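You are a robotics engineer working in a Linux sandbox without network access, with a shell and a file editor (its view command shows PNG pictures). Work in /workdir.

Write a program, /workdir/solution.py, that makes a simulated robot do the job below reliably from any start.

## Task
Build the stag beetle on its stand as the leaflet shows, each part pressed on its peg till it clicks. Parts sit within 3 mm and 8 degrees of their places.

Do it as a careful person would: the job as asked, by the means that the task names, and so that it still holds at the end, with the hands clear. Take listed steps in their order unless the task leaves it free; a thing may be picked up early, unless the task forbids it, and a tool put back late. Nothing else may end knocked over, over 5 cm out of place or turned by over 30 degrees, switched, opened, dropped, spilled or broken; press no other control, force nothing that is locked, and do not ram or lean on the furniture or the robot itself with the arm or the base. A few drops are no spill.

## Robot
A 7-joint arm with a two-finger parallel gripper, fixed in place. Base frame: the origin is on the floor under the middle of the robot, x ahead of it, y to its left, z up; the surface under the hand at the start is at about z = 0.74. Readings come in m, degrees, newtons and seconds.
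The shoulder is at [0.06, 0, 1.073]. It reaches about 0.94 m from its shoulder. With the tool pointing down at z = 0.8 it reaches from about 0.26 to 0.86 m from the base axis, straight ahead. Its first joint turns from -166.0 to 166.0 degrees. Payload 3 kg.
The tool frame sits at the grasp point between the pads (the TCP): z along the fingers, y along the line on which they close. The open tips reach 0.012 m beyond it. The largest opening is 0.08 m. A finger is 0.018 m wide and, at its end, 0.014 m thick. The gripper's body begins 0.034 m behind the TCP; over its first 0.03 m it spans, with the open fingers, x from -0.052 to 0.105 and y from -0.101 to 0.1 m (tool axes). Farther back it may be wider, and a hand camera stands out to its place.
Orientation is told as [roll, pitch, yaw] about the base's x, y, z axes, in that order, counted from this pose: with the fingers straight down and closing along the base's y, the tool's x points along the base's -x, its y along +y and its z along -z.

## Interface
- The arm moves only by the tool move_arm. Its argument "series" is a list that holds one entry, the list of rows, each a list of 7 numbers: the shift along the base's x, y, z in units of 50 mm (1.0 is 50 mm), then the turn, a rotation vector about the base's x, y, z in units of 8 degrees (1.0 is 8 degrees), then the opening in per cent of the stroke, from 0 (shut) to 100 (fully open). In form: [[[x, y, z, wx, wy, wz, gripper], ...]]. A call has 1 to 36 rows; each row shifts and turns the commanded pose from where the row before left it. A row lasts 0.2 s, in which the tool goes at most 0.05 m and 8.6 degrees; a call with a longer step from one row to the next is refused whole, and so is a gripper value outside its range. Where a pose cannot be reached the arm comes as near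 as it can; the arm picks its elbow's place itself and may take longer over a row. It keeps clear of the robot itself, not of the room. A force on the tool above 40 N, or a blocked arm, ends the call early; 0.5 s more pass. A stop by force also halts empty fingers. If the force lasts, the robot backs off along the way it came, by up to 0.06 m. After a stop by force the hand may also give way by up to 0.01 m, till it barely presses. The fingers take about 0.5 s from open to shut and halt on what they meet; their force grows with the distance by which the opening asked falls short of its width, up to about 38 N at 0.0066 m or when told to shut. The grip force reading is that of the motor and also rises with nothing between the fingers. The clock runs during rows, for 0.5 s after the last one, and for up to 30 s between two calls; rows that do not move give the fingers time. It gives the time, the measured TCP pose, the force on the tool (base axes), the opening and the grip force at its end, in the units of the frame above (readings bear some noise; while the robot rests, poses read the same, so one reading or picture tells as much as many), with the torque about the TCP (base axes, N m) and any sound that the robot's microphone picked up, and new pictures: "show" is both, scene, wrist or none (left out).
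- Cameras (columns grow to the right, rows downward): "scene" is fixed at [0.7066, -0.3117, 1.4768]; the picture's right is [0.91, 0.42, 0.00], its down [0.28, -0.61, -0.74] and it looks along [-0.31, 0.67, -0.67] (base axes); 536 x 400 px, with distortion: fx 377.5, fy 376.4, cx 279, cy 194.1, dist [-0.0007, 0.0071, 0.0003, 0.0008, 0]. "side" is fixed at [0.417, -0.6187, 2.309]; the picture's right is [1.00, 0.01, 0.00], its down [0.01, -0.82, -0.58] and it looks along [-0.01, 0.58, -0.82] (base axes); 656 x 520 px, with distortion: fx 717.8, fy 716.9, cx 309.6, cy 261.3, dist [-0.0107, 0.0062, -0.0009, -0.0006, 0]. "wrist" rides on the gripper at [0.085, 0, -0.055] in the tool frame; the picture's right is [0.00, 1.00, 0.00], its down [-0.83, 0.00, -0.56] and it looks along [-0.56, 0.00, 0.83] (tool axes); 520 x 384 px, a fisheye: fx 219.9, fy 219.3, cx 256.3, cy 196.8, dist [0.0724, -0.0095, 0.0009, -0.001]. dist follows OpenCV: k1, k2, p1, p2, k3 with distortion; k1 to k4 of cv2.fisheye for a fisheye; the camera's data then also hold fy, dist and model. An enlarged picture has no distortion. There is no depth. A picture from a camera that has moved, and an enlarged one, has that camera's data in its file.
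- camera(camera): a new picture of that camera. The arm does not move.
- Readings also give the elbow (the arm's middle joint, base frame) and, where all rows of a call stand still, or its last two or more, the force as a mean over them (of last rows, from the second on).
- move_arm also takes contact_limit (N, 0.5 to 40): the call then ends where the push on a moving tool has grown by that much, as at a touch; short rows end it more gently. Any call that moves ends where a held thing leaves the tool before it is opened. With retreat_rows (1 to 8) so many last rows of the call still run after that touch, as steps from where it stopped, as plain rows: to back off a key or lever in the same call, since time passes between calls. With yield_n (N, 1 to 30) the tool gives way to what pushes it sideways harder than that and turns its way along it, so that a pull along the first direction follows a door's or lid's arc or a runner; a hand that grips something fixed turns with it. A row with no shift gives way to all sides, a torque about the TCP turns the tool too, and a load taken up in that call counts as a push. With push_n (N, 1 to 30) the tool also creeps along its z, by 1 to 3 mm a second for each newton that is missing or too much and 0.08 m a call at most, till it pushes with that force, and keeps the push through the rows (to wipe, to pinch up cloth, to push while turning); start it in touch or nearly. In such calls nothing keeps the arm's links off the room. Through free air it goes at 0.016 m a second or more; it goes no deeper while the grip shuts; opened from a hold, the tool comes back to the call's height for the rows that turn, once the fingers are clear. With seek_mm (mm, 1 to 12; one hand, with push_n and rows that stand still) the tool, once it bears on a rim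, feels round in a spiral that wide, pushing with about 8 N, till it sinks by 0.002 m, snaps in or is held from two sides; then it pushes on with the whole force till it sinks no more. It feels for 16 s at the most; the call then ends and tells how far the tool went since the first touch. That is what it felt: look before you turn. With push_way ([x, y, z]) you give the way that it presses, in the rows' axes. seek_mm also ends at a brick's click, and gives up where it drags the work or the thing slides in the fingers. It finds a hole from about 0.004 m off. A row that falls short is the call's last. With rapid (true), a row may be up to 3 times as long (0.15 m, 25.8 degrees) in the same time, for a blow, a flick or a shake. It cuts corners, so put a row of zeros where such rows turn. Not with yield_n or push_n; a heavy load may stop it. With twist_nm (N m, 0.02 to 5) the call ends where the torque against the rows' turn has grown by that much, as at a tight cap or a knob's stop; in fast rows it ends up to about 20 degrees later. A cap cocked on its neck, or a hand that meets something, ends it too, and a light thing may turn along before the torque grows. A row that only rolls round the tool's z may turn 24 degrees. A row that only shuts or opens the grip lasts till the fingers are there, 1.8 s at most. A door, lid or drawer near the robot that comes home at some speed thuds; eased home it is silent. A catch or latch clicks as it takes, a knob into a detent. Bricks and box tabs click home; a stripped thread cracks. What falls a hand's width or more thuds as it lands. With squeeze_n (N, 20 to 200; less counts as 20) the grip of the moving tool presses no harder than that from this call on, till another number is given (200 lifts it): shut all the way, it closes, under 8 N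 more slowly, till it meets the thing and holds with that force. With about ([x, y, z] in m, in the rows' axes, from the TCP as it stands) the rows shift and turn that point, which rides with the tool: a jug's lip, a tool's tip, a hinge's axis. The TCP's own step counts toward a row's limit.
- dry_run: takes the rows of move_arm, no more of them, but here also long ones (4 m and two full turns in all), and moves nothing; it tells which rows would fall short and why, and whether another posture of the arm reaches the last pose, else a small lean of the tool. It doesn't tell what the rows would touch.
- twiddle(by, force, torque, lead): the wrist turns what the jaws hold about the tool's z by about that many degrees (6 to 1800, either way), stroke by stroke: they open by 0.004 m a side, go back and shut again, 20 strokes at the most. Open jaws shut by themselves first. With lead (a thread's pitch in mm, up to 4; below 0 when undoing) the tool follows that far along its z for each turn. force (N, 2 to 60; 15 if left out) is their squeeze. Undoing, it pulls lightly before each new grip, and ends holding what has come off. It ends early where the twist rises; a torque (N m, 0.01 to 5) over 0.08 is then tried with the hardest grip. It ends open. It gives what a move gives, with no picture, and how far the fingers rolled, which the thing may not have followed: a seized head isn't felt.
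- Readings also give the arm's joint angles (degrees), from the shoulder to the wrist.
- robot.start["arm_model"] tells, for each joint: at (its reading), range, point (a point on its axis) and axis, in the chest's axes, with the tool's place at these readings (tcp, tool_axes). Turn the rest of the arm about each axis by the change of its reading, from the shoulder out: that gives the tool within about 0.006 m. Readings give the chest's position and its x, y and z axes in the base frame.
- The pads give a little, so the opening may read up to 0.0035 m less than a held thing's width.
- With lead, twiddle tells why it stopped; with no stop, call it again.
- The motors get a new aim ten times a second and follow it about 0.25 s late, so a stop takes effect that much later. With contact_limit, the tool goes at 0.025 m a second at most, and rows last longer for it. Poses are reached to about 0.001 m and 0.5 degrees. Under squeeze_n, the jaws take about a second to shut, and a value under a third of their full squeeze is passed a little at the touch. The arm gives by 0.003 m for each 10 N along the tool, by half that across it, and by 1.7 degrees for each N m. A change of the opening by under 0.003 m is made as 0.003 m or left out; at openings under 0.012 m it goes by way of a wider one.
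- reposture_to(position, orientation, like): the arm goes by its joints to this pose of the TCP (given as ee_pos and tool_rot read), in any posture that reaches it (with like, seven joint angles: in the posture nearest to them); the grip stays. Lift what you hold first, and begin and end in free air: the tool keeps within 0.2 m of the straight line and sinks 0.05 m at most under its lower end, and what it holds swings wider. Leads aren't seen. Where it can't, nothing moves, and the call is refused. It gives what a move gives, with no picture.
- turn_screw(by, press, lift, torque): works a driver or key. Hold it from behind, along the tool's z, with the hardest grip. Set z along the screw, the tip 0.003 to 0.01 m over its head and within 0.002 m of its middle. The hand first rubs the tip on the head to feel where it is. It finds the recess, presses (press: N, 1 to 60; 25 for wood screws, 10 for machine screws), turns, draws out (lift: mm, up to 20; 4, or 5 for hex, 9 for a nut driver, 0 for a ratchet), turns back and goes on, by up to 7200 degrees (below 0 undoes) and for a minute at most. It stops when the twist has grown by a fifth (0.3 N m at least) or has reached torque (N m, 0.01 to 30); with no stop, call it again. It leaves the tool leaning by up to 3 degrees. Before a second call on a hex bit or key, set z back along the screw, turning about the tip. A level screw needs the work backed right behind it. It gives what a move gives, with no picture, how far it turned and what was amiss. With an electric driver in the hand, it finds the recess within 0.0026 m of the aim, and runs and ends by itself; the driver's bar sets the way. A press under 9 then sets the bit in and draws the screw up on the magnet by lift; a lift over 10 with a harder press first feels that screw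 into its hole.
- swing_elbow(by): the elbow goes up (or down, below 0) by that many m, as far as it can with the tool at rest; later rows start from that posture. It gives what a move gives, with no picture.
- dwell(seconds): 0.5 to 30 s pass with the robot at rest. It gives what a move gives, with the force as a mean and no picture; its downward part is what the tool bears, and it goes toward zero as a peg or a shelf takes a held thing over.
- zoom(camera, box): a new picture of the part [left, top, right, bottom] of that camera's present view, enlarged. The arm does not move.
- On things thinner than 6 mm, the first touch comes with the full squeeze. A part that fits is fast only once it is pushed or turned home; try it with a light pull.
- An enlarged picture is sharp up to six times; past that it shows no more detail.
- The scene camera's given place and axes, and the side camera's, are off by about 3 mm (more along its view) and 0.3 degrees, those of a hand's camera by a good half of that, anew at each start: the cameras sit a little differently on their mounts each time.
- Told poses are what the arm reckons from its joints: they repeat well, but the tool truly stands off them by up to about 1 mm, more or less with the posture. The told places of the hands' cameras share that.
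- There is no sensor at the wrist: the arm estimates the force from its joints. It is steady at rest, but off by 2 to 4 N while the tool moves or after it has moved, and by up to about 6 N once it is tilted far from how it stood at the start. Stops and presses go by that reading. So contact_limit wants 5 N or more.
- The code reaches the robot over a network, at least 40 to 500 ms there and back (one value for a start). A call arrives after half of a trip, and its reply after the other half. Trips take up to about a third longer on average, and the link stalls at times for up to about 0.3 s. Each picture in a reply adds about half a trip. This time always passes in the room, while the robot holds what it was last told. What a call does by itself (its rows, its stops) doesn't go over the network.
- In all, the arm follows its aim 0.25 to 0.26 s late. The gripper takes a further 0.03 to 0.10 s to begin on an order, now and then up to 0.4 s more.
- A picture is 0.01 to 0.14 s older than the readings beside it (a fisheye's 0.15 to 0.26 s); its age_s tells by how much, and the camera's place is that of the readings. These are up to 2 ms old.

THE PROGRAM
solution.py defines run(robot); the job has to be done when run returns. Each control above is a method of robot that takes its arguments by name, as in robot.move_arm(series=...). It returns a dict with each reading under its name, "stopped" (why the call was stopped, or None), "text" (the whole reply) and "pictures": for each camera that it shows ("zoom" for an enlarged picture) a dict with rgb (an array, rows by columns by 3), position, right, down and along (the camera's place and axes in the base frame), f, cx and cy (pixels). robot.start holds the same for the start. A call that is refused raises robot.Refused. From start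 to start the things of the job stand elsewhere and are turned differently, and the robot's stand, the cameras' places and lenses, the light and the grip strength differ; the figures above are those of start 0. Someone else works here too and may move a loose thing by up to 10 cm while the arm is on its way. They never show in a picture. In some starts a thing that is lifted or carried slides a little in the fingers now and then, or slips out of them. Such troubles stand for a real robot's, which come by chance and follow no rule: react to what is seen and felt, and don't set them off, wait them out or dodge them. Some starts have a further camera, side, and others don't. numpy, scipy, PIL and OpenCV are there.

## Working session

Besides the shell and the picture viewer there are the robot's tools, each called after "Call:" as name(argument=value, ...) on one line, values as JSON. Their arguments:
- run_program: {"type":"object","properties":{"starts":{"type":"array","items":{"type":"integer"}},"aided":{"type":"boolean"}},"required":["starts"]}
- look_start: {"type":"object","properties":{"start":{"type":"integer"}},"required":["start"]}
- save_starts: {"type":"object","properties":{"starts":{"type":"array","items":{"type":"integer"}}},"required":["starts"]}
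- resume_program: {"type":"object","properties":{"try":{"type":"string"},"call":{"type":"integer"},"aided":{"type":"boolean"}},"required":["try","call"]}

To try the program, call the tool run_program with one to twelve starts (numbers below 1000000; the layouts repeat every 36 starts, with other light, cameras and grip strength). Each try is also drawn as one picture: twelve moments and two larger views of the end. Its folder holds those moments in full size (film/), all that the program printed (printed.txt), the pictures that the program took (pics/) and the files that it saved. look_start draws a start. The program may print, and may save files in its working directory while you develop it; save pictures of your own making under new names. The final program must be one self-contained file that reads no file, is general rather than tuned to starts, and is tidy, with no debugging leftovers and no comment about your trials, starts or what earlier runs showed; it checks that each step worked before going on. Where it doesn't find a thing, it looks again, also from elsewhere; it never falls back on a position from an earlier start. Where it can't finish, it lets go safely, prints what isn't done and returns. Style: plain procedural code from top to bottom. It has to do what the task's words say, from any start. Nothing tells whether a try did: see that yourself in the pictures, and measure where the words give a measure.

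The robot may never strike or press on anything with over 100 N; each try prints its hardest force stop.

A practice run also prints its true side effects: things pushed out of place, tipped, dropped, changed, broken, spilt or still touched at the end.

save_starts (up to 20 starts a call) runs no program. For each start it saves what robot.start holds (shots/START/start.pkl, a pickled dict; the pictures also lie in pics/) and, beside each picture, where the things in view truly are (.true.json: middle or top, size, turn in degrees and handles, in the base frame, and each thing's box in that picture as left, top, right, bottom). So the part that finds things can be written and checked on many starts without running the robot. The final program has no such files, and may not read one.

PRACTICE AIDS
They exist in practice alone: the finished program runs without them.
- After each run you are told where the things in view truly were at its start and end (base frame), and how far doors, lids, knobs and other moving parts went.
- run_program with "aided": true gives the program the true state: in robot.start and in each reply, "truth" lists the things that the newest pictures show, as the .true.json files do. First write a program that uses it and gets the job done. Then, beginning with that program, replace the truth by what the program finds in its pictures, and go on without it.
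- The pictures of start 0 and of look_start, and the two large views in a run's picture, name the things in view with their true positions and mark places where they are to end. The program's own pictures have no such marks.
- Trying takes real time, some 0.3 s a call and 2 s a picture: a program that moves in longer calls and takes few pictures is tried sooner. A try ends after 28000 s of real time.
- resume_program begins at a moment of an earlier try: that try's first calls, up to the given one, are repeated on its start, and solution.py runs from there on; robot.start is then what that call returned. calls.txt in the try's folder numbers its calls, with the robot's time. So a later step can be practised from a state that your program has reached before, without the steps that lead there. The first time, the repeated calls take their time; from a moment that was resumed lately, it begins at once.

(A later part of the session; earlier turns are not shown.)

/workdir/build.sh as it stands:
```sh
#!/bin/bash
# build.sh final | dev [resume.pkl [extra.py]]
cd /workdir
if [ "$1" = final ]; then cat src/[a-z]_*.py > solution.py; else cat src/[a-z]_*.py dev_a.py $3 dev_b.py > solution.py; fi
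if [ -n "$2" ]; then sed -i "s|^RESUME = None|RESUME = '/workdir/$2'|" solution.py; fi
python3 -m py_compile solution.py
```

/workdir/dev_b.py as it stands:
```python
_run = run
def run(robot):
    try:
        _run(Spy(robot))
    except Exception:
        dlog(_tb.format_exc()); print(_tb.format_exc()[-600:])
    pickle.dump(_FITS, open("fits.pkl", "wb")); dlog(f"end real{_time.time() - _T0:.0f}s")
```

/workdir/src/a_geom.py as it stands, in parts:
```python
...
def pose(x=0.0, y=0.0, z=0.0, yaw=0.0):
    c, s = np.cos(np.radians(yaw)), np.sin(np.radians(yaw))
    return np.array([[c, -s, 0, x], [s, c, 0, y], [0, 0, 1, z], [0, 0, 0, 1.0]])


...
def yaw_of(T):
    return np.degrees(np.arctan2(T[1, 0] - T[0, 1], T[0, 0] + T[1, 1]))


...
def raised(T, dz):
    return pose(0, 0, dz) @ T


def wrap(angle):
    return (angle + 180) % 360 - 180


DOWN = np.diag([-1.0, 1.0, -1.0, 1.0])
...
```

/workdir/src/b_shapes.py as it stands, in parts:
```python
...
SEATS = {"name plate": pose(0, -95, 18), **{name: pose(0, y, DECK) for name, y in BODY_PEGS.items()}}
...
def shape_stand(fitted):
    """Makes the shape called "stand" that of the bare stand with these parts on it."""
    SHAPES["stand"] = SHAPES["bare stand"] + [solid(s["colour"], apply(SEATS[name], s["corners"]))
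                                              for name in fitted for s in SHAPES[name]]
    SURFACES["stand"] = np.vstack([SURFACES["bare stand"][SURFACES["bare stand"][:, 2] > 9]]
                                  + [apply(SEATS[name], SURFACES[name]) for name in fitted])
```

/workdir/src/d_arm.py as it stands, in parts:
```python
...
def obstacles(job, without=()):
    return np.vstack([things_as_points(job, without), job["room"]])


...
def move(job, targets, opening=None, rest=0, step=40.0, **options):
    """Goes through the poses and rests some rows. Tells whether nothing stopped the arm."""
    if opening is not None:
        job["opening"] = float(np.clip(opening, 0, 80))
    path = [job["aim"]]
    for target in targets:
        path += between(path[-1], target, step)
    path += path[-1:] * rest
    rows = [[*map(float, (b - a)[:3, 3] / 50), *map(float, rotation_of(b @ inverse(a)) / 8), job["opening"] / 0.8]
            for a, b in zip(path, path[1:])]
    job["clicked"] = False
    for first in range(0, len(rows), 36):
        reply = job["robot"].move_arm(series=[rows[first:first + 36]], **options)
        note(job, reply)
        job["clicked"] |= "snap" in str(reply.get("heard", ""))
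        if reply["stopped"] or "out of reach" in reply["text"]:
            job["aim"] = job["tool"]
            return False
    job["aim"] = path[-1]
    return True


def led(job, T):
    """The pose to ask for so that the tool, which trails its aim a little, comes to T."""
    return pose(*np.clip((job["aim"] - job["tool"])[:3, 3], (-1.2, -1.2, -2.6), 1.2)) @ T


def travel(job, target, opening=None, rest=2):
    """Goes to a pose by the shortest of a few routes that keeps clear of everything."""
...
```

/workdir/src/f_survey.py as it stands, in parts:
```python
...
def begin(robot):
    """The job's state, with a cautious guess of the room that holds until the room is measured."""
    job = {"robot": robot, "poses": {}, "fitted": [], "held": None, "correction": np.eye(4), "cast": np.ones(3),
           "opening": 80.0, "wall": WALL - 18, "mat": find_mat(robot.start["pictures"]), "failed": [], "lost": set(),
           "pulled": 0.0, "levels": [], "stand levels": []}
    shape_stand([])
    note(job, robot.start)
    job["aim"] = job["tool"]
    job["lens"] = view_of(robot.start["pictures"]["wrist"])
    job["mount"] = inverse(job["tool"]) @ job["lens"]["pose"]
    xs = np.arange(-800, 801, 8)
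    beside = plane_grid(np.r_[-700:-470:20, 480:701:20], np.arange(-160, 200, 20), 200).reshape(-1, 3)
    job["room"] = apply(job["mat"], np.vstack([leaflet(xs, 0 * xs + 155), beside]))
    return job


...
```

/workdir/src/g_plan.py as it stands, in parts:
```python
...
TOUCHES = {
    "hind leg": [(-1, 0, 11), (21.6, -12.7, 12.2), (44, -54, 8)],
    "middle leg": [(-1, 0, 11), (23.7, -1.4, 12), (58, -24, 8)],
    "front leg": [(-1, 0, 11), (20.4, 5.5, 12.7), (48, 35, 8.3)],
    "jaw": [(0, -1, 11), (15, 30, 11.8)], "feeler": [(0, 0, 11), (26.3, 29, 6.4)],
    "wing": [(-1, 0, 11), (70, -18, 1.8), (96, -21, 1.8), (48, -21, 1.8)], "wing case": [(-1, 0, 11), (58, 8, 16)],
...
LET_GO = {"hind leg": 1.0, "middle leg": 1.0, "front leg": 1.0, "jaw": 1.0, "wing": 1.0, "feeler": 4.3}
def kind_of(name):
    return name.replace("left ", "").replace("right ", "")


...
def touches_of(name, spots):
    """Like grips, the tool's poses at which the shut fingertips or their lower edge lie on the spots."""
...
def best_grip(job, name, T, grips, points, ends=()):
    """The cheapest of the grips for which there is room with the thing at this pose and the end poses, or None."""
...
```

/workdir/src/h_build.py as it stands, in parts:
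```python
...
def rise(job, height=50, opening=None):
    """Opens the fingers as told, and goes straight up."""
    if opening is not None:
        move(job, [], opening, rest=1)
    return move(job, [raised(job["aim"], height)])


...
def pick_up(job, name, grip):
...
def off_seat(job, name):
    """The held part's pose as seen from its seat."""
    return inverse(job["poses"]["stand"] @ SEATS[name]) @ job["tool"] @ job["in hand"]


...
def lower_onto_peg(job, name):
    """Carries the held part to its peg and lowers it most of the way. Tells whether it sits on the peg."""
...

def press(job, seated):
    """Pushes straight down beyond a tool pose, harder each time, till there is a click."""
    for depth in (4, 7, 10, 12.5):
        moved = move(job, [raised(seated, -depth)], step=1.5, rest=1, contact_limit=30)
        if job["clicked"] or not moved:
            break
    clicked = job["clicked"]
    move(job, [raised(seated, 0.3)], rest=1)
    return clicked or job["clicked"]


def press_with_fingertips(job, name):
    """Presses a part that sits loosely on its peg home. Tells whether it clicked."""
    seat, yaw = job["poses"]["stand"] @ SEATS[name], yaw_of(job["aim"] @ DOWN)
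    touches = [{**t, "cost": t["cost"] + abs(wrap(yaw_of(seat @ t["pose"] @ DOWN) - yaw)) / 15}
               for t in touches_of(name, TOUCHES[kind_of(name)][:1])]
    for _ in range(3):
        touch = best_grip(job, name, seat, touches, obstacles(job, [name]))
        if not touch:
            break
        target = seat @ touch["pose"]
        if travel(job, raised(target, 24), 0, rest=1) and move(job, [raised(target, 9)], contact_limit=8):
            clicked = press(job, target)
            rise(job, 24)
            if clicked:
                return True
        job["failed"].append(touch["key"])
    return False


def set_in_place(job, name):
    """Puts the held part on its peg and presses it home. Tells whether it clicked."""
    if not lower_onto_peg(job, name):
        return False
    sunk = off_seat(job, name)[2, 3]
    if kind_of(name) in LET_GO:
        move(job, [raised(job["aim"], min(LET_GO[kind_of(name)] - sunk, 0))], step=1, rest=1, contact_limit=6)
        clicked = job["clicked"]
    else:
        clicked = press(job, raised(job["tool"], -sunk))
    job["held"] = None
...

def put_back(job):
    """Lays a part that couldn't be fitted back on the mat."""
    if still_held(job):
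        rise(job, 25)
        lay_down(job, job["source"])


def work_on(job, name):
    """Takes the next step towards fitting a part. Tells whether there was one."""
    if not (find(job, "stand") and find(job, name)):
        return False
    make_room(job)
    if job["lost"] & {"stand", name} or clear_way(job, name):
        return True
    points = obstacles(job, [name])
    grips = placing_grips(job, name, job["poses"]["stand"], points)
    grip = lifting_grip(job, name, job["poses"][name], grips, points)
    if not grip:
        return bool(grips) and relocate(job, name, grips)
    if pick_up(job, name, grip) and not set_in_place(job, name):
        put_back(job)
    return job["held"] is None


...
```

```bash
cd /workdir; python3 tr.py runs/023_start0 198 224 | cut -c1-170
```

```text
    sight True rel[0.4,-0.0,3.6][-1.2,-0.8,0.1] grip[-0.9,0.9,-0.0][-0.1,1.3,1.2]
#199  set_in_place<work_on r4 c6 t370 p[442.9,511.9,790.1] F[1.0,-3.0,1.0] w14.4 [left jaw (453,521,782,-46,2)]
#200  rise<set_in_place r1 t372 p[442.8,511.8,789.9] F[1.0,-3.0,-1.0] w16.3 [left jaw (453,521,780,-47,6)]
#201  rise<set_in_place r1 t372 p[443.2,511.1,821.4] F[-0.0,-2.0,0.0] w16.3
#202  travel<press_with_fingertips r2 t374 p[433.4,492.3,825.2] F[0.0,-2.0,1.0] w0.0 q[42,32,10,111,-9,35,-14]
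#203  press_with_fingertips<set_in_place r1 c8 t375 p[433.0,492.5,810.3] F[1.0,-2.0,1.0] w0.0
#204  press<press_with_fingertips r10 c30 t378 p[433.0,492.3,800.5] F[-1.0,-4.0,7.0] w0.0 [left jaw (453,522,783,-46,0)]
#205  press<press_with_fingertips r3 c30 t379 p[433.0,492.3,800.4] F[-3.0,-6.0,14.0] w0.0
#206  press<press_with_fingertips r3 c30 t380 p[433.0,492.3,800.3] F[-4.0,-9.0,20.0] w0.0
#207  press<press_with_fingertips r3 c30 t382 p[432.9,492.3,800.2] F[-5.0,-10.0,24.0] w0.0
#208  press<press_with_fingertips r2 t383 p[432.9,492.6,801.5] F[1.0,-2.0,0.0] w0.0 [left jaw (453,522,782,-47,3)]
#209  rise<press_with_fingertips r1 t384 p[433.0,492.5,826.2] F[2.0,-0.0,0.0] w0.0 [left jaw (453,521,780,-47,5)]
#210  travel<press_with_fingertips r7 t386 p[432.9,492.7,826.2] F[2.0,-2.0,0.0] w0.0 q[50,32,2,112,-2,35,26]
#211  press_with_fingertips<set_in_place r1 c8 t387 p[432.8,492.6,810.5] F[3.0,-1.0,1.0] w0.0
#212  press<press_with_fingertips r10 c30 t390 p[432.9,492.6,800.7] F[3.0,-2.0,6.0] w0.0 [left jaw (453,522,783,-47,0)]
#213  press<press_with_fingertips r3 c30 t391 p[432.9,492.7,800.6] F[1.0,-4.0,12.0] w0.0
#214  press<press_with_fingertips r3 c30 t392 p[432.9,492.7,800.5] F[-1.0,-6.0,18.0] w0.0
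#215  press<press_with_fingertips r3 c30 t394 p[432.9,492.7,800.4] F[-2.0,-9.0,25.0] w0.0
#216  press<press_with_fingertips r2 t395 p[433.0,492.8,802.4] F[4.0,-0.0,1.0] w0.0 [left jaw (453,521,780,-47,5)]
#217  rise<press_with_fingertips r1 t396 p[432.4,492.6,826.7] F[1.0,-1.0,0.0] w0.0
#218  travel<press_with_fingertips r15 t399 p[432.8,492.1,826.7] F[2.0,-0.0,1.0] w0.0 q[31,34,22,111,-20,37,-67]
#219  press_with_fingertips<set_in_place r1 c8 t400 p[432.6,492.5,811.8] F[3.0,-1.0,1.0] w0.0
#220  press<press_with_fingertips r10 c30 t403 p[432.9,492.5,800.8] F[2.0,-2.0,4.0] w0.0 [left jaw (453,522,783,-47,1)]
#221  press<press_with_fingertips r3 c30 t404 p[432.9,492.6,800.7] F[0.0,-5.0,11.0] w0.0
#222  press<press_with_fingertips r3 c30 t406 p[432.9,492.6,800.6] F[-2.0,-7.0,17.0] w0.0
#223  press<press_with_fingertips r3 c30 t407 p[432.9,492.6,800.5] F[-3.0,-9.0,21.0] w0.0
#224  press<press_with_fingertips r2 t408 p[432.5,492.5,802.8] F[2.0,-1.0,-0.0] w0.0 [left jaw (453,521,780,-47,6)]
```

```bash
cd /workdir; python3 - <<'EOF'
s=open('src/d_arm.py').read()
s=s.replace('''    job["clicked"] = False
''','')
open('src/d_arm.py','w').write(s)
s=open('src/f_survey.py').read()
s=s.replace('"pulled": 0.0,','"pulled": 0.0, "clicked": False,')
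open('src/f_survey.py','w').write(s)
s=open('src/h_build.py').read()
old=s[s.index('def press('):s.index('def put_back')]
new='''def press(job, seated):
    """Pushes straight down beyond a tool pose, harder each time and giving way sideways, till there is a click."""
    unloaded, aim = job["force"], led(job, seated)
    for depth in np.arange(4, 22, 2.5):
        if not move(job, [raised(aim, -depth)], step=1.5, rest=2, contact_limit=30):
            break
        push = job["force"] - unloaded
        if job["clicked"] or push[2] > 31:
            break
        aim = pose(*0.15 * push[:2]) @ aim
    move(job, [raised(job["tool"], -0.5)], rest=1)


def press_with_fingertips(job, name):
    """Presses a part that sits loosely on its peg home."""
    seat, yaw = job["poses"]["stand"] @ SEATS[name], yaw_of(job["aim"] @ DOWN)
    touches = [{**t, "cost": t["cost"] + abs(wrap(yaw_of(seat @ t["pose"] @ DOWN) - yaw)) / 15}
               for t in touches_of(name, TOUCHES[kind_of(name)][:1])]
    touch = best_grip(job, name, seat, touches, obstacles(job, [name]))
    if touch:
        target = seat @ touch["pose"]
        job["failed"].append(touch["key"])
        if travel(job, raised(target, 24), 0, rest=1) and job["width"] < 1.5:
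            move(job, [raised(target, 9)], rest=2, contact_limit=8)
            press(job, target)
            rise(job, 24)


def set_in_place(job, name):
    """Puts the held part on its peg, presses it home if the grip allows, and lets go. Tells whether it did."""
    job["clicked"] = False
    if not lower_onto_peg(job, name):
        return False
    sunk = off_seat(job, name)[2, 3]
    if kind_of(name) in LET_GO:
        move(job, [raised(job["aim"], min(LET_GO[kind_of(name)] - sunk, 0))], step=1, rest=1, contact_limit=6)
    else:
        press(job, raised(job["tool"], -sunk))
    job["held"] = None
    job["poses"][name] = job["poses"]["stand"] @ SEATS[name]
    rise(job, 32, job["grip"]["width"] + 4)
    return True


def fasten(job, name):
    """Presses the part on its peg till it has clicked, and then counts it as fitted."""
    for _ in range(3):
        if not job["clicked"]:
            press_with_fingertips(job, name)
    if job["clicked"]:
        del job["poses"][name]
        job["fitted"].append(name)
        shape_stand(job["fitted"])
    else:
        job["lost"].add(name)


'''
s=s.replace(old,new)
s=s.replace('''    if pick_up(job, name, grip) and not set_in_place(job, name):
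        put_back(job)
''','''    if pick_up(job, name, grip) and set_in_place(job, name):
        fasten(job, name)
    put_back(job)
''')
open('src/h_build.py','w').write(s)
EOF
./build.sh dev runs/023_start0/job183.pkl; head -3 runs/023_start0/calls.txt; tail -1 runs/023_start0/calls.txt
```

```text
1 7.9 s move_arm
2 8.1 s zoom
3 9.7 s move_arm
335 583.2 s move_arm
```

Call:
resume_program(try="023_start0", call=183, aided=true)

```text
start 0: the program ran to its end; ended at 1073 s after 368 calls; force stops 0; side effects: none; picture: runs/024_start0/film.png
truly, at the start (base frame, m): beetle stand middle [0.375, 0.421, 0.762], turned -46.0 degrees; beetle abdomen middle [0.602, 0.143, 0.751], turned 125.0 degrees; beetle thorax middle [0.085, 0.627, 0.759], turned -55.0 degrees; neck shield middle [0.778, 0.36, 0.754], turned -4.0 degrees; beetle head middle [0.011, 0.684, 0.752], turned 142.0 degrees; name plate middle [0.732, 0.197, 0.747], turned 129.0 degrees; left front leg middle [0.315, 0.544, 0.746], turned -37.0 degrees; left middle leg middle [0.189, 0.582, 0.746], turned -51.0 degrees; left hind leg middle [0.222, 0.47, 0.746], turned -75.0 degrees; left jaw middle [0.253, 0.714, 0.746], turned -138.0 degrees; left feeler middle [0.23, 0.649, 0.746], turned -45.0 degrees; left wing middle [0.362, 0.624, 0.745], turned -44.0 degrees; left wing case middle [0.137, 0.769, 0.748], turned -148.0 degrees; right front leg middle [0.516, 0.374, 0.746], turned -54.0 degrees; right middle leg middle [0.528, 0.213, 0.746], turned -36.0 degrees; right hind leg middle [0.445, 0.249, 0.746], turned -6.0 degrees
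truly, at the end (base frame, m): beetle stand middle [0.375, 0.421, 0.762], turned -46.0 degrees; beetle abdomen middle [0.34, 0.388, 0.787], turned -46.0 degrees; beetle thorax middle [0.381, 0.426, 0.796], turned -46.0 degrees; neck shield middle [0.778, 0.36, 0.754], turned -4.0 degrees; beetle head middle [0.004, 0.687, 0.752], turned 163.0 degrees; name plate middle [0.732, 0.197, 0.747], turned 129.0 degrees; left front leg middle [0.398, 0.516, 0.782], turned -46.0 degrees; left middle leg middle [0.327, 0.465, 0.782], turned -46.0 degrees; left hind leg middle [0.302, 0.422, 0.782], turned -46.0 degrees; left jaw middle [0.452, 0.523, 0.782], turned -46.0 degrees; left feeler middle [0.417, 0.517, 0.782], turned -46.0 degrees; left wing middle [0.362, 0.624, 0.745], turned -44.0 degrees; left wing case middle [0.137, 0.769, 0.748], turned -148.0 degrees; right front leg middle [0.471, 0.44, 0.782], turned -46.0 degrees; right middle leg middle [0.417, 0.371, 0.782], turned -46.0 degrees; right hind leg middle [0.373, 0.348, 0.782], turned -46.0 degrees
Not fitted: head, neck shield, name plate, left wing, right wing, left wing case, right wing case
```

```bash
cd /workdir; python3 tr.py runs/024_start0
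```

```text
left jaw #183: take(h122 l0 c0) z0.37/0.05 rel[0.2,0.1,3.9] p2.4 s.65/.85 snap27.0
right jaw #210: take(h58 l0 c0) z1.27/0.35 rel[-0.0,-0.3,3.1] p1.4 s.64/.86 snap22.0
left feeler #236: take(h180 l-16 c8) z9.7/0.2 rel[-0.2,0.1,4.2] p-0.8 s.84/.81 snap19.0
right feeler #261: take(h0 l24 c13) z0.7/0.5 rel[-0.0,-0.3,4.2] p-0.7 s.89/.85 snap20.0
thorax #288: take(h90 l0 c0) z0.82/0.57 rel[0.3,1.3,2.4] p0.1 s.76/.90 snap24.0
abdomen #309: take(h270 l0 c0) z0.97/0.81 rel[0.1,-1.0,2.0] p-0.2 s.68/.93 snap18.0
head #329: take(h180 l24 c12) look HOLD FAILED
head #336: take(h20 l0 c3) look HOLD FAILED relocate head True
head #346: take(h180 l24 c12) z0.78/1.16 rel[0.2,0.5,6.2] p0.1 s.87/.75 z0.78/0.58 rel[0.1,0.8,6.4] p0.0 s.87/.76 z0.78/0.93 #376:contact@wiggle_down rel[0.6,0.4,5.8] p0.3 s.85/.74 LOWER FAILED SET FAILED
head #383: take(h0 l-16 c24) look HOLD FAILED
head #389: take(h180 l24 c12) z0.98/0.92 rel[0.3,0.6,6.4] p-0.1 s.87/.76 z0.98/0.83 rel[0.2,0.4,6.7] p0.2 s.87/.77 z0.98/0.6 rel[0.5,0.5,5.4] p0.6 s.85/.76 LOWER FAILED SET FAILED #424:contact@lay_down
head #426: take(h180 l24 c12) z1.24/0.89 #440:contact@wiggle_down rel[-0.1,0.8,6.9] p0.0 s.88/.76 z1.24/1.24 rel[0.4,0.5,6.3] p0.5 s.86/.75 z1.24/0.87 rel[-0.0,0.4,6.4] p0.0 s.82/.77 LOWER FAILED SET FAILED
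head #463: take(h180 l16 c8) look HOLD FAILED
head #469: take(h180 l24 c12) z1.19/1.01 #483:contact@wiggle_down rel[0.4,0.8,6.9] p-0.1 s.71/.72 rel[1.8,1.0,9.4] p1.5 s.77/.77 z1.19/0.67 #491:contact@wiggle_down rel[-0.0,0.8,6.8] p1.5 s.74/.72 z1.19/1.12 rel[-0.6,0.3,5.9] p1.6 s.77/.72 LOWER FAILED SET FAILED
head #506: take(h0 l-16 c24) look HOLD FAILED
head #512: take(h180 l24 c12) z1.02/1.22 #526:contact@wiggle_down rel[-0.1,0.6,7.0] p0.1 s.86/.77 z1.02/1.17 rel[0.2,0.5,6.1] p0.3 s.86/.74 z1.02/0.75 #542:contact@wiggle_down rel[0.6,0.5,5.4] p1.0 s.85/.72 LOWER FAILED SET FAILED
end real892s
```

```bash
cd /workdir && ls && wc -l src/* && cat build.sh
```

```text
__pycache__
b_shapes.bak
base.py
build.sh
cal.py
cal16.pkl
cal7.pkl
cal7b.pkl
dev_a.py
dev_b.py
dv.py
ex1.py
ex2.py
ex3.py
ex4.py
ex5.py
ex6.py
ex7.py
f_legs.py
f_rest.py
f_stand.py
geo.py
hand.txt
mat0.py
mats.pkl
mont.py
pics
prim.py
refit.py
runs
sf.py
shots
solution.py
src
start0
sv.pkl
sv2.pkl
t1.py
t10.py
t11.py
t12.py
t13.py
t14.py
t15.py
t16.py
t17.py
t2.py
t3.py
t4.py
t5.py
t6.py
t7.py
t8.py
t9.py
tr.py
tru.py
v
   57 src/a_geom.py
  181 src/b_shapes.py
  217 src/c_see.py
  232 src/d_arm.py
  193 src/e_find.py
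  178 src/f_survey.py
  184 src/g_plan.py
  413 src/h_build.py
 1655 total
#!/bin/bash
# build.sh final | dev [resume.pkl [extra.py]]
cd /workdir
if [ "$1" = final ]; then cat src/[a-z]_*.py > solution.py; else cat src/[a-z]_*.py dev_a.py $3 dev_b.py > solution.py; fi
if [ -n "$2" ]; then sed -i "s|^RESUME = None|RESUME = '/workdir/$2'|" solution.py; fi
python3 -m py_compile solution.py
```

```bash
cd /workdir && cat src/a_*.py src/b_*.py
```

```text
"""Builds the stag beetle on its stand. Lengths are in mm, angles in degrees, poses are 4x4 matrices."""
import cv2
import numpy as np
from scipy import ndimage
from scipy.interpolate import CubicSpline
from scipy.spatial import ConvexHull, KDTree
from scipy.spatial.transform import Rotation
from scipy.stats import theilslopes


# ---------------------------------------------------------------- poses

def pose(x=0.0, y=0.0, z=0.0, yaw=0.0):
    c, s = np.cos(np.radians(yaw)), np.sin(np.radians(yaw))
    return np.array([[c, -s, 0, x], [s, c, 0, y], [0, 0, 1, z], [0, 0, 0, 1.0]])


def twist(shift=(0, 0, 0), turn=(0, 0, 0)):
    T = pose(*shift)
    T[:3, :3] = cv2.Rodrigues(np.radians(np.asarray(turn, float)))[0]
    return T


def inverse(T):
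    return np.linalg.inv(T)


def apply(T, points):
    return np.asarray(points, float) @ T[:3, :3].T + T[:3, 3]


def rotation_of(T):
    return Rotation.from_matrix(T[:3, :3]).as_rotvec(degrees=True)


def yaw_of(T):
    return np.degrees(np.arctan2(T[1, 0] - T[0, 1], T[0, 0] + T[1, 1]))


def tilt_of(T):
    return np.degrees(np.arccos(np.clip(T[2, 2], -1, 1)))


def raised(T, dz):
    return pose(0, 0, dz) @ T


def wrap(angle):
    return (angle + 180) % 360 - 180


DOWN = np.diag([-1.0, 1.0, -1.0, 1.0])


def hand_pose(x, y, z, yaw, lean=0.0, roll=0.0):
    """Fingers down, the camera behind them as seen along yaw; lean tips the wrist ahead."""
    return pose(x, y, z, yaw) @ twist(turn=(roll, 0, 0)) @ twist(turn=(0, lean, 0)) @ DOWN


# ---------------------------------------------------------------- shapes
# A shape is a list of coloured convex solids. A part's origin is the mouth of its socket, and
# its axes are the stand's when it sits in its place: x to the right, y towards the head.

def prism(outline, levels):
    """Stacks copies of an outline at the (height, scale) levels."""
    outline = np.asarray(outline, float)
    middle = (outline.max(0) + outline.min(0)) / 2
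    return np.vstack([np.c_[middle + (outline - middle) * k, np.full(len(outline), z)] for z, k in levels])


def block(x, y, sx, sy, z0, z1):
    return prism([(x + a * sx / 2, y + b * sy / 2) for a in (-1, 1) for b in (-1, 1)], [(z0, 1), (z1, 1)])


def bevelled(x, y, sx, sy, z0, z1, b=0.5):
    return np.vstack([block(x, y, sx, sy - 2 * b, z0 + b, z1 - b), block(x, y, sx - 2 * b, sy, z0 + b, z1 - b),
                      block(x, y, sx - 2 * b, sy - 2 * b, z0, z1)])


def peg(x, y, sx, sy, z0, z1):
    return np.vstack([block(x, y, sx, sy, z0, z1 - 2), block(x, y, sx - 2.4, sy - 2.4, z0, z1)])


def rounded(x, y, sx, sy, r):
    a = np.radians(np.arange(0, 91, 22.5))
    corner = np.c_[sx / 2 - r + r * np.cos(a), sy / 2 - r + r * np.sin(a)]
    return np.vstack([corner, corner[::-1] * (-1, 1), -corner, corner[::-1] * (1, -1)]) + (x, y)


def knob(x, y, r, z0, z1):
    return prism(rounded(x, y, 2 * r, 2 * r, r), [(z0, 1), (z1 - 1, 1), (z1, 0.6)])


def both_sides(half):
    return half + [(-x, y) for x, y in half[::-1] if x]


def smooth(outline):
    n = len(outline)
    return CubicSpline(np.arange(n + 1), outline + outline[:1], bc_type="periodic")(np.arange(3 * n) / 3)


def limb(colour, stations):
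    """Upright sides and a round back, through the (x, y, half width, height) stations."""
    stations = np.array(stations, float)
    way = np.gradient(stations[:, :2], axis=0)
    way /= np.linalg.norm(way, axis=1, keepdims=True)
    a = np.radians(np.arange(0, 181, 30))
    across, up = np.r_[1, np.cos(a), -1], np.r_[0, 0.55 + 0.45 * np.sin(a), 0]
    rings = [np.c_[x - dy * w * across, y + dx * w * across, h * up] for (x, y, w, h), (dx, dy) in zip(stations, way)]
    return [(colour, np.vstack(pair)) for pair in zip(rings, rings[1:])]


def stripe(colour, half, r):
    """A thin square band along a path and its mirror image."""
    path = [(-x, y, z) for x, y, z in half[:0:-1]] + half
    rings = [[(x, y + a, z + b) for a in (-r, r) for b in (-r, r)] for x, y, z in path]
    return [(colour, np.vstack(pair)) for pair in zip(rings, rings[1:])]


def hub(colour):
    return [(colour, bevelled(0, 0, 14, 14, 0, 11)), ("hole", block(0, 0, 6.4, 6.4, 10.9, 11.02))]


def leg(colour, thigh, knee, shin, foot):
    return hub(colour) + limb("black", thigh) + [("black", knob(*knee))] + limb("black", shin) + limb("black", foot)


LIMB_PEGS = {"hind leg": ("blue", 20, -4), "middle leg": ("yellow", 20, 20), "front leg": ("red", 20, 51),
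             "jaw": ("rust", 11.5, 94), "feeler": ("green", 28, 82)}
BODY_PEGS = {"abdomen": -42, "thorax": 8, "neck shield": 51, "head": 76}
DECK = 36

RIGHT_PARTS = {
    "hind leg": leg("blue",
                    [(6.7, -3.9, 3.6, 10.3), (13.9, -8.1, 5.3, 11.7), (21.6, -12.7, 6.0, 12.2), (29.2, -17.2, 5.4, 11.1),
                     (36.1, -21.3, 3.9, 9.5)], (37.7, -22.2, 4.0, 0, 9.1),
                    [(38.5, -26.3, 2.5, 8.2), (47.2, -70.2, 3.9, 7.8)], [(47.6, -70.7, 1.9, 4.9), (67.5, -101.4, 1.9, 3.6)]),
    "middle leg": leg("yellow",
                      [(6.9, -0.5, 3.8, 9.9), (14.9, -0.8, 5.3, 11.8), (23.7, -1.4, 6.1, 12.0), (32.4, -1.9, 5.3, 11.2),
                       (40.4, -2.3, 3.9, 9.2)], (41.8, -2.4, 4.0, 0, 9.1),
                      [(44.1, -5.3, 2.5, 8.2), (67.4, -36.4, 3.9, 8.0)], [(67.8, -36.6, 1.9, 5.1), (96.5, -53.3, 1.8, 3.7)]),
    "front leg": leg("red",
                     [(6.7, 1.8, 3.5, 10.4), (13.1, 3.5, 5.0, 12.0), (20.4, 5.5, 5.9, 12.7), (27.9, 7.6, 5.2, 11.8),
                      (34.0, 9.2, 3.8, 10.1)], (36.0, 9.8, 4.0, 0, 9.4),
                     [(37.7, 13.4, 2.4, 8.6), (54.0, 47.7, 3.8, 8.2)], [(54.3, 48.1, 1.9, 5.1), (72.5, 71.4, 1.9, 3.7)]),
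    "jaw": hub("rust")
    + limb("rust", [(0.8, 6.2, 4.6, 11.1), (9.2, 18.4, 6.0, 12.4), (16.3, 30.8, 5.5, 11.7), (17.8, 41.8, 4.9, 11.3),
                    (16.2, 52.1, 4.1, 10.1), (9.1, 64.8, 3.6, 7.6), (-1.8, 72.5, 0.7, 4.2)])
    + limb("rust", [(12.8, 39.8, 4.0, 11.1), (-0.1, 43.0, 0.3, 2.8)]) + limb("rust", [(12.1, 55.9, 1.8, 5.8), (-0.5, 58.3, 0.6, 3.6)]),
    "feeler": leg("green", [(6.7, 2.6, 2.3, 9.2), (25.9, 10.3, 2.3, 8.2)], (27.0, 10.7, 2.8, 0, 8.4),
                  [(27.5, 13.3, 1.8, 6.2), (29.0, 25.8, 1.7, 5.8)], [(25.6, 25.9, 4.7, 6.8), (27.5, 37.1, 5.0, 4.7)]),
    "wing": hub("amber")
    + limb("rust", [(6.9, 1.0, 3.3, 11.0), (45.0, 4.5, 3.1, 8.3), (74.0, 1.2, 1.7, 6.2), (96.7, -3.7, 1.0, 3.0)])
    + [("amber", prism(smooth([(7.7, -3.2), (29.8, 0.3), (59.8, 1.9), (90.4, 0), (108.8, -7.9), (117.4, -21.2),
                               (103.9, -35.1), (75.0, -41.0), (47.7, -37.0), (22.4, -20.9)]), [(0, 1), (1.8, 1)]))],
    "wing case": hub("rust") + limb("rust", [(7.2, 0.1, 4.7, 10.6), (16.0, 1.5, 5.8, 10.4)])
    + [("rust", prism(smooth([(11.5, 0.8), (22.2, 14.4), (44.6, 24.6), (71.9, 28.0), (93.9, 21.2), (104.8, 10.7),
                              (94.7, -0.2), (72.4, -9.0), (44.1, -11.9), (20.9, -8.6)]),
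                      [(0, 1), (8.0, 1), (11.2, 0.94), (14.0, 0.57), (16.0, 0.20)]))],
}

MIDDLE_PARTS = {
    "thorax": [("black", block(0, 0, 23.8, 37.9, 0, 12.6)),
               ("black", prism(rounded(0, 0, 55.4, 47.5, 11.4), [(12.6, 1), (17, 1), (18, 0.97)])),
               ("black", block(0, 13.0, 38.6, 14.8, 18, 29.3))]
    + [("amber", peg(x, -12.0, 6, 6, 18, 27.2)) for x in (-12, 12)]
    + [("rust", peg(x, 13.0, 6, 6, 29.5, 38.7)) for x in (-12, 12)],
    "abdomen": [("brown", block(0, 0, 30.5, 35.7, 0, 8.8)),
                ("brown", prism(smooth(both_sides([(0, 25.2), (16.8, 22.3), (22.9, 13.2), (23.6, -1.4), (19.6, -18.3),
                                                   (10.1, -30.6), (0, -34.4)])),
                                [(8.0, 1), (15.5, 1), (17.9, 0.91), (20.5, 0.60), (22.0, 0.20)]))],
    "head": [("black", block(0, 0, 29.3, 17.8, 0, 11.9)), ("black", block(0, 15.4, 3.3, 16.7, 0, 11.5)),
             ("black", prism(smooth(both_sides([(0, 26.3), (22.3, 24.0), (33.9, 17.0), (38.6, 7.1), (36.5, -4.0),
                                                (24.6, -7.7), (0, -8.4)])),
                             [(11.0, 1), (17.6, 1), (20.1, 0.94), (22.6, 0.73), (24.0, 0.30)]))]
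    + [("amber", knob(x, 11.7, 4.4, 20.5, 22.8)) for x in (-29.3, 29.3)],
    "neck shield": [("black", block(0, 0, 23.4, 20.4, 0, 11.2)),
                    ("black", prism(smooth(both_sides([(0, 12.2), (18.4, 11.3), (28.0, 7.1), (30.4, -3.1),
                                                       (28.3, -12.1), (20.2, -17.1), (0, -18.4)])),
                                    [(11.0, 1), (17.6, 1), (22.0, 0.91), (24.0, 0.79), (27.0, 0.30)]))]
    + stripe("yellow", [(0, -13.7, 25.7), (18.0, -13.7, 24.6), (27.0, -13.7, 20.3)], 1.0),
    "name plate": [("black", block(0, 0, 63.6, 17.7, 0, 14.6)), ("label", block(0, 0, 59.9, 14.0, 15, 15.2))],
}

STAND = ([("wood", prism(rounded(0, 0, 110, 225, 20), [(0, 1), (18, 1)])),
          ("brown", prism(both_sides([(14, -64), (27.5, -13), (28.5, 57), (28.5, 72)]), [(31, 1), (DECK, 1)])),
          ("brown", prism(both_sides([(28.5, 57), (35, 72), (35, 89), (19, 101)]), [(31, 1), (DECK, 1)])),
          ("white", peg(0, -95, 16, 6, 18, 24.5))]
         + [(colour, peg(s * x, y, 6, 6, DECK, DECK + 9)) for colour, x, y in LIMB_PEGS.values() for s in (-1, 1)]
         + [("white", peg(0, y, 8, 10, DECK, DECK + 8)) for y in BODY_PEGS.values()])

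FINGER = [("black", block(0, 5, 18.6, 10, -8.5, 12.2)), ("grey", block(0, 12, 18.6, 4.6, -8.5, 12.2)),
          ("grey", np.vstack([block(0, 11, 19, 8, -8, -6), block(0, 14, 22, 26, -40, -24)]))]


def solid(colour, corners):
    hull = ConvexHull(corners)
    corners = corners[hull.vertices]
    middle = (corners.max(0) + corners.min(0)) / 2
    return {"colour": colour, "corners": corners, "planes": np.unique(hull.equations.round(5), axis=0),
            "square": len(corners) <= 24 and (abs(hull.equations[:, :2]) > 0.9999).any(0).all(),
            "faces": hull.points[hull.simplices], "middle": middle,
            "radius": np.linalg.norm(corners - middle, axis=1).max()}


def surface_points(shape, spacing):
    """The corners and points strewn over the faces, about a spacing apart."""
    faces = np.vstack([s["faces"] for s in shape])
    area = np.linalg.norm(np.cross(faces[:, 1] - faces[:, 0], faces[:, 2] - faces[:, 0]), axis=1) / 2
    chance = np.random.default_rng(0)
    faces = faces[chance.choice(len(faces), int(area.sum() / spacing ** 2), p=area / area.sum())]
    strewn = np.einsum("ij,ijk->ik", chance.dirichlet((1, 1, 1), len(faces)), faces)
    return np.vstack([strewn] + [s["corners"] for s in shape])


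SHAPES = {name: [solid(*s) for s in solids]
          for name, solids in {**MIDDLE_PARTS, "bare stand": STAND, "finger": FINGER}.items()}
SEATS = {"name plate": pose(0, -95, 18), **{name: pose(0, y, DECK) for name, y in BODY_PEGS.items()}}
RIGHT_SEATS = {"wing": (12, -4, 54), "wing case": (12, 21, 65.5),
               **{kind: (x, y, DECK) for kind, (_, x, y) in LIMB_PEGS.items()}}
for kind, solids in RIGHT_PARTS.items():
    for side, sign in (("left", -1), ("right", 1)):
        SHAPES[f"{side} {kind}"] = [solid(colour, corners * (sign, 1, 1)) for colour, corners in solids]
        SEATS[f"{side} {kind}"] = pose(*np.multiply(RIGHT_SEATS[kind], (sign, 1, 1)))
SURFACES = {name: surface_points(shape, 1.6) for name, shape in SHAPES.items()}

ORDER = ["left hind leg", "right hind leg", "left middle leg", "right middle leg", "left front leg",
         "right front leg", "left jaw", "right jaw", "left feeler", "right feeler", "thorax", "abdomen", "head",
         "neck shield", "name plate", "left wing", "right wing", "left wing case", "right wing case"]


def shape_stand(fitted):
    """Makes the shape called "stand" that of the bare stand with these parts on it."""
    SHAPES["stand"] = SHAPES["bare stand"] + [solid(s["colour"], apply(SEATS[name], s["corners"]))
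                                              for name in fitted for s in SHAPES[name]]
    SURFACES["stand"] = np.vstack([SURFACES["bare stand"][SURFACES["bare stand"][:, 2] > 9]]
                                  + [apply(SEATS[name], SURFACES[name]) for name in fitted])
```

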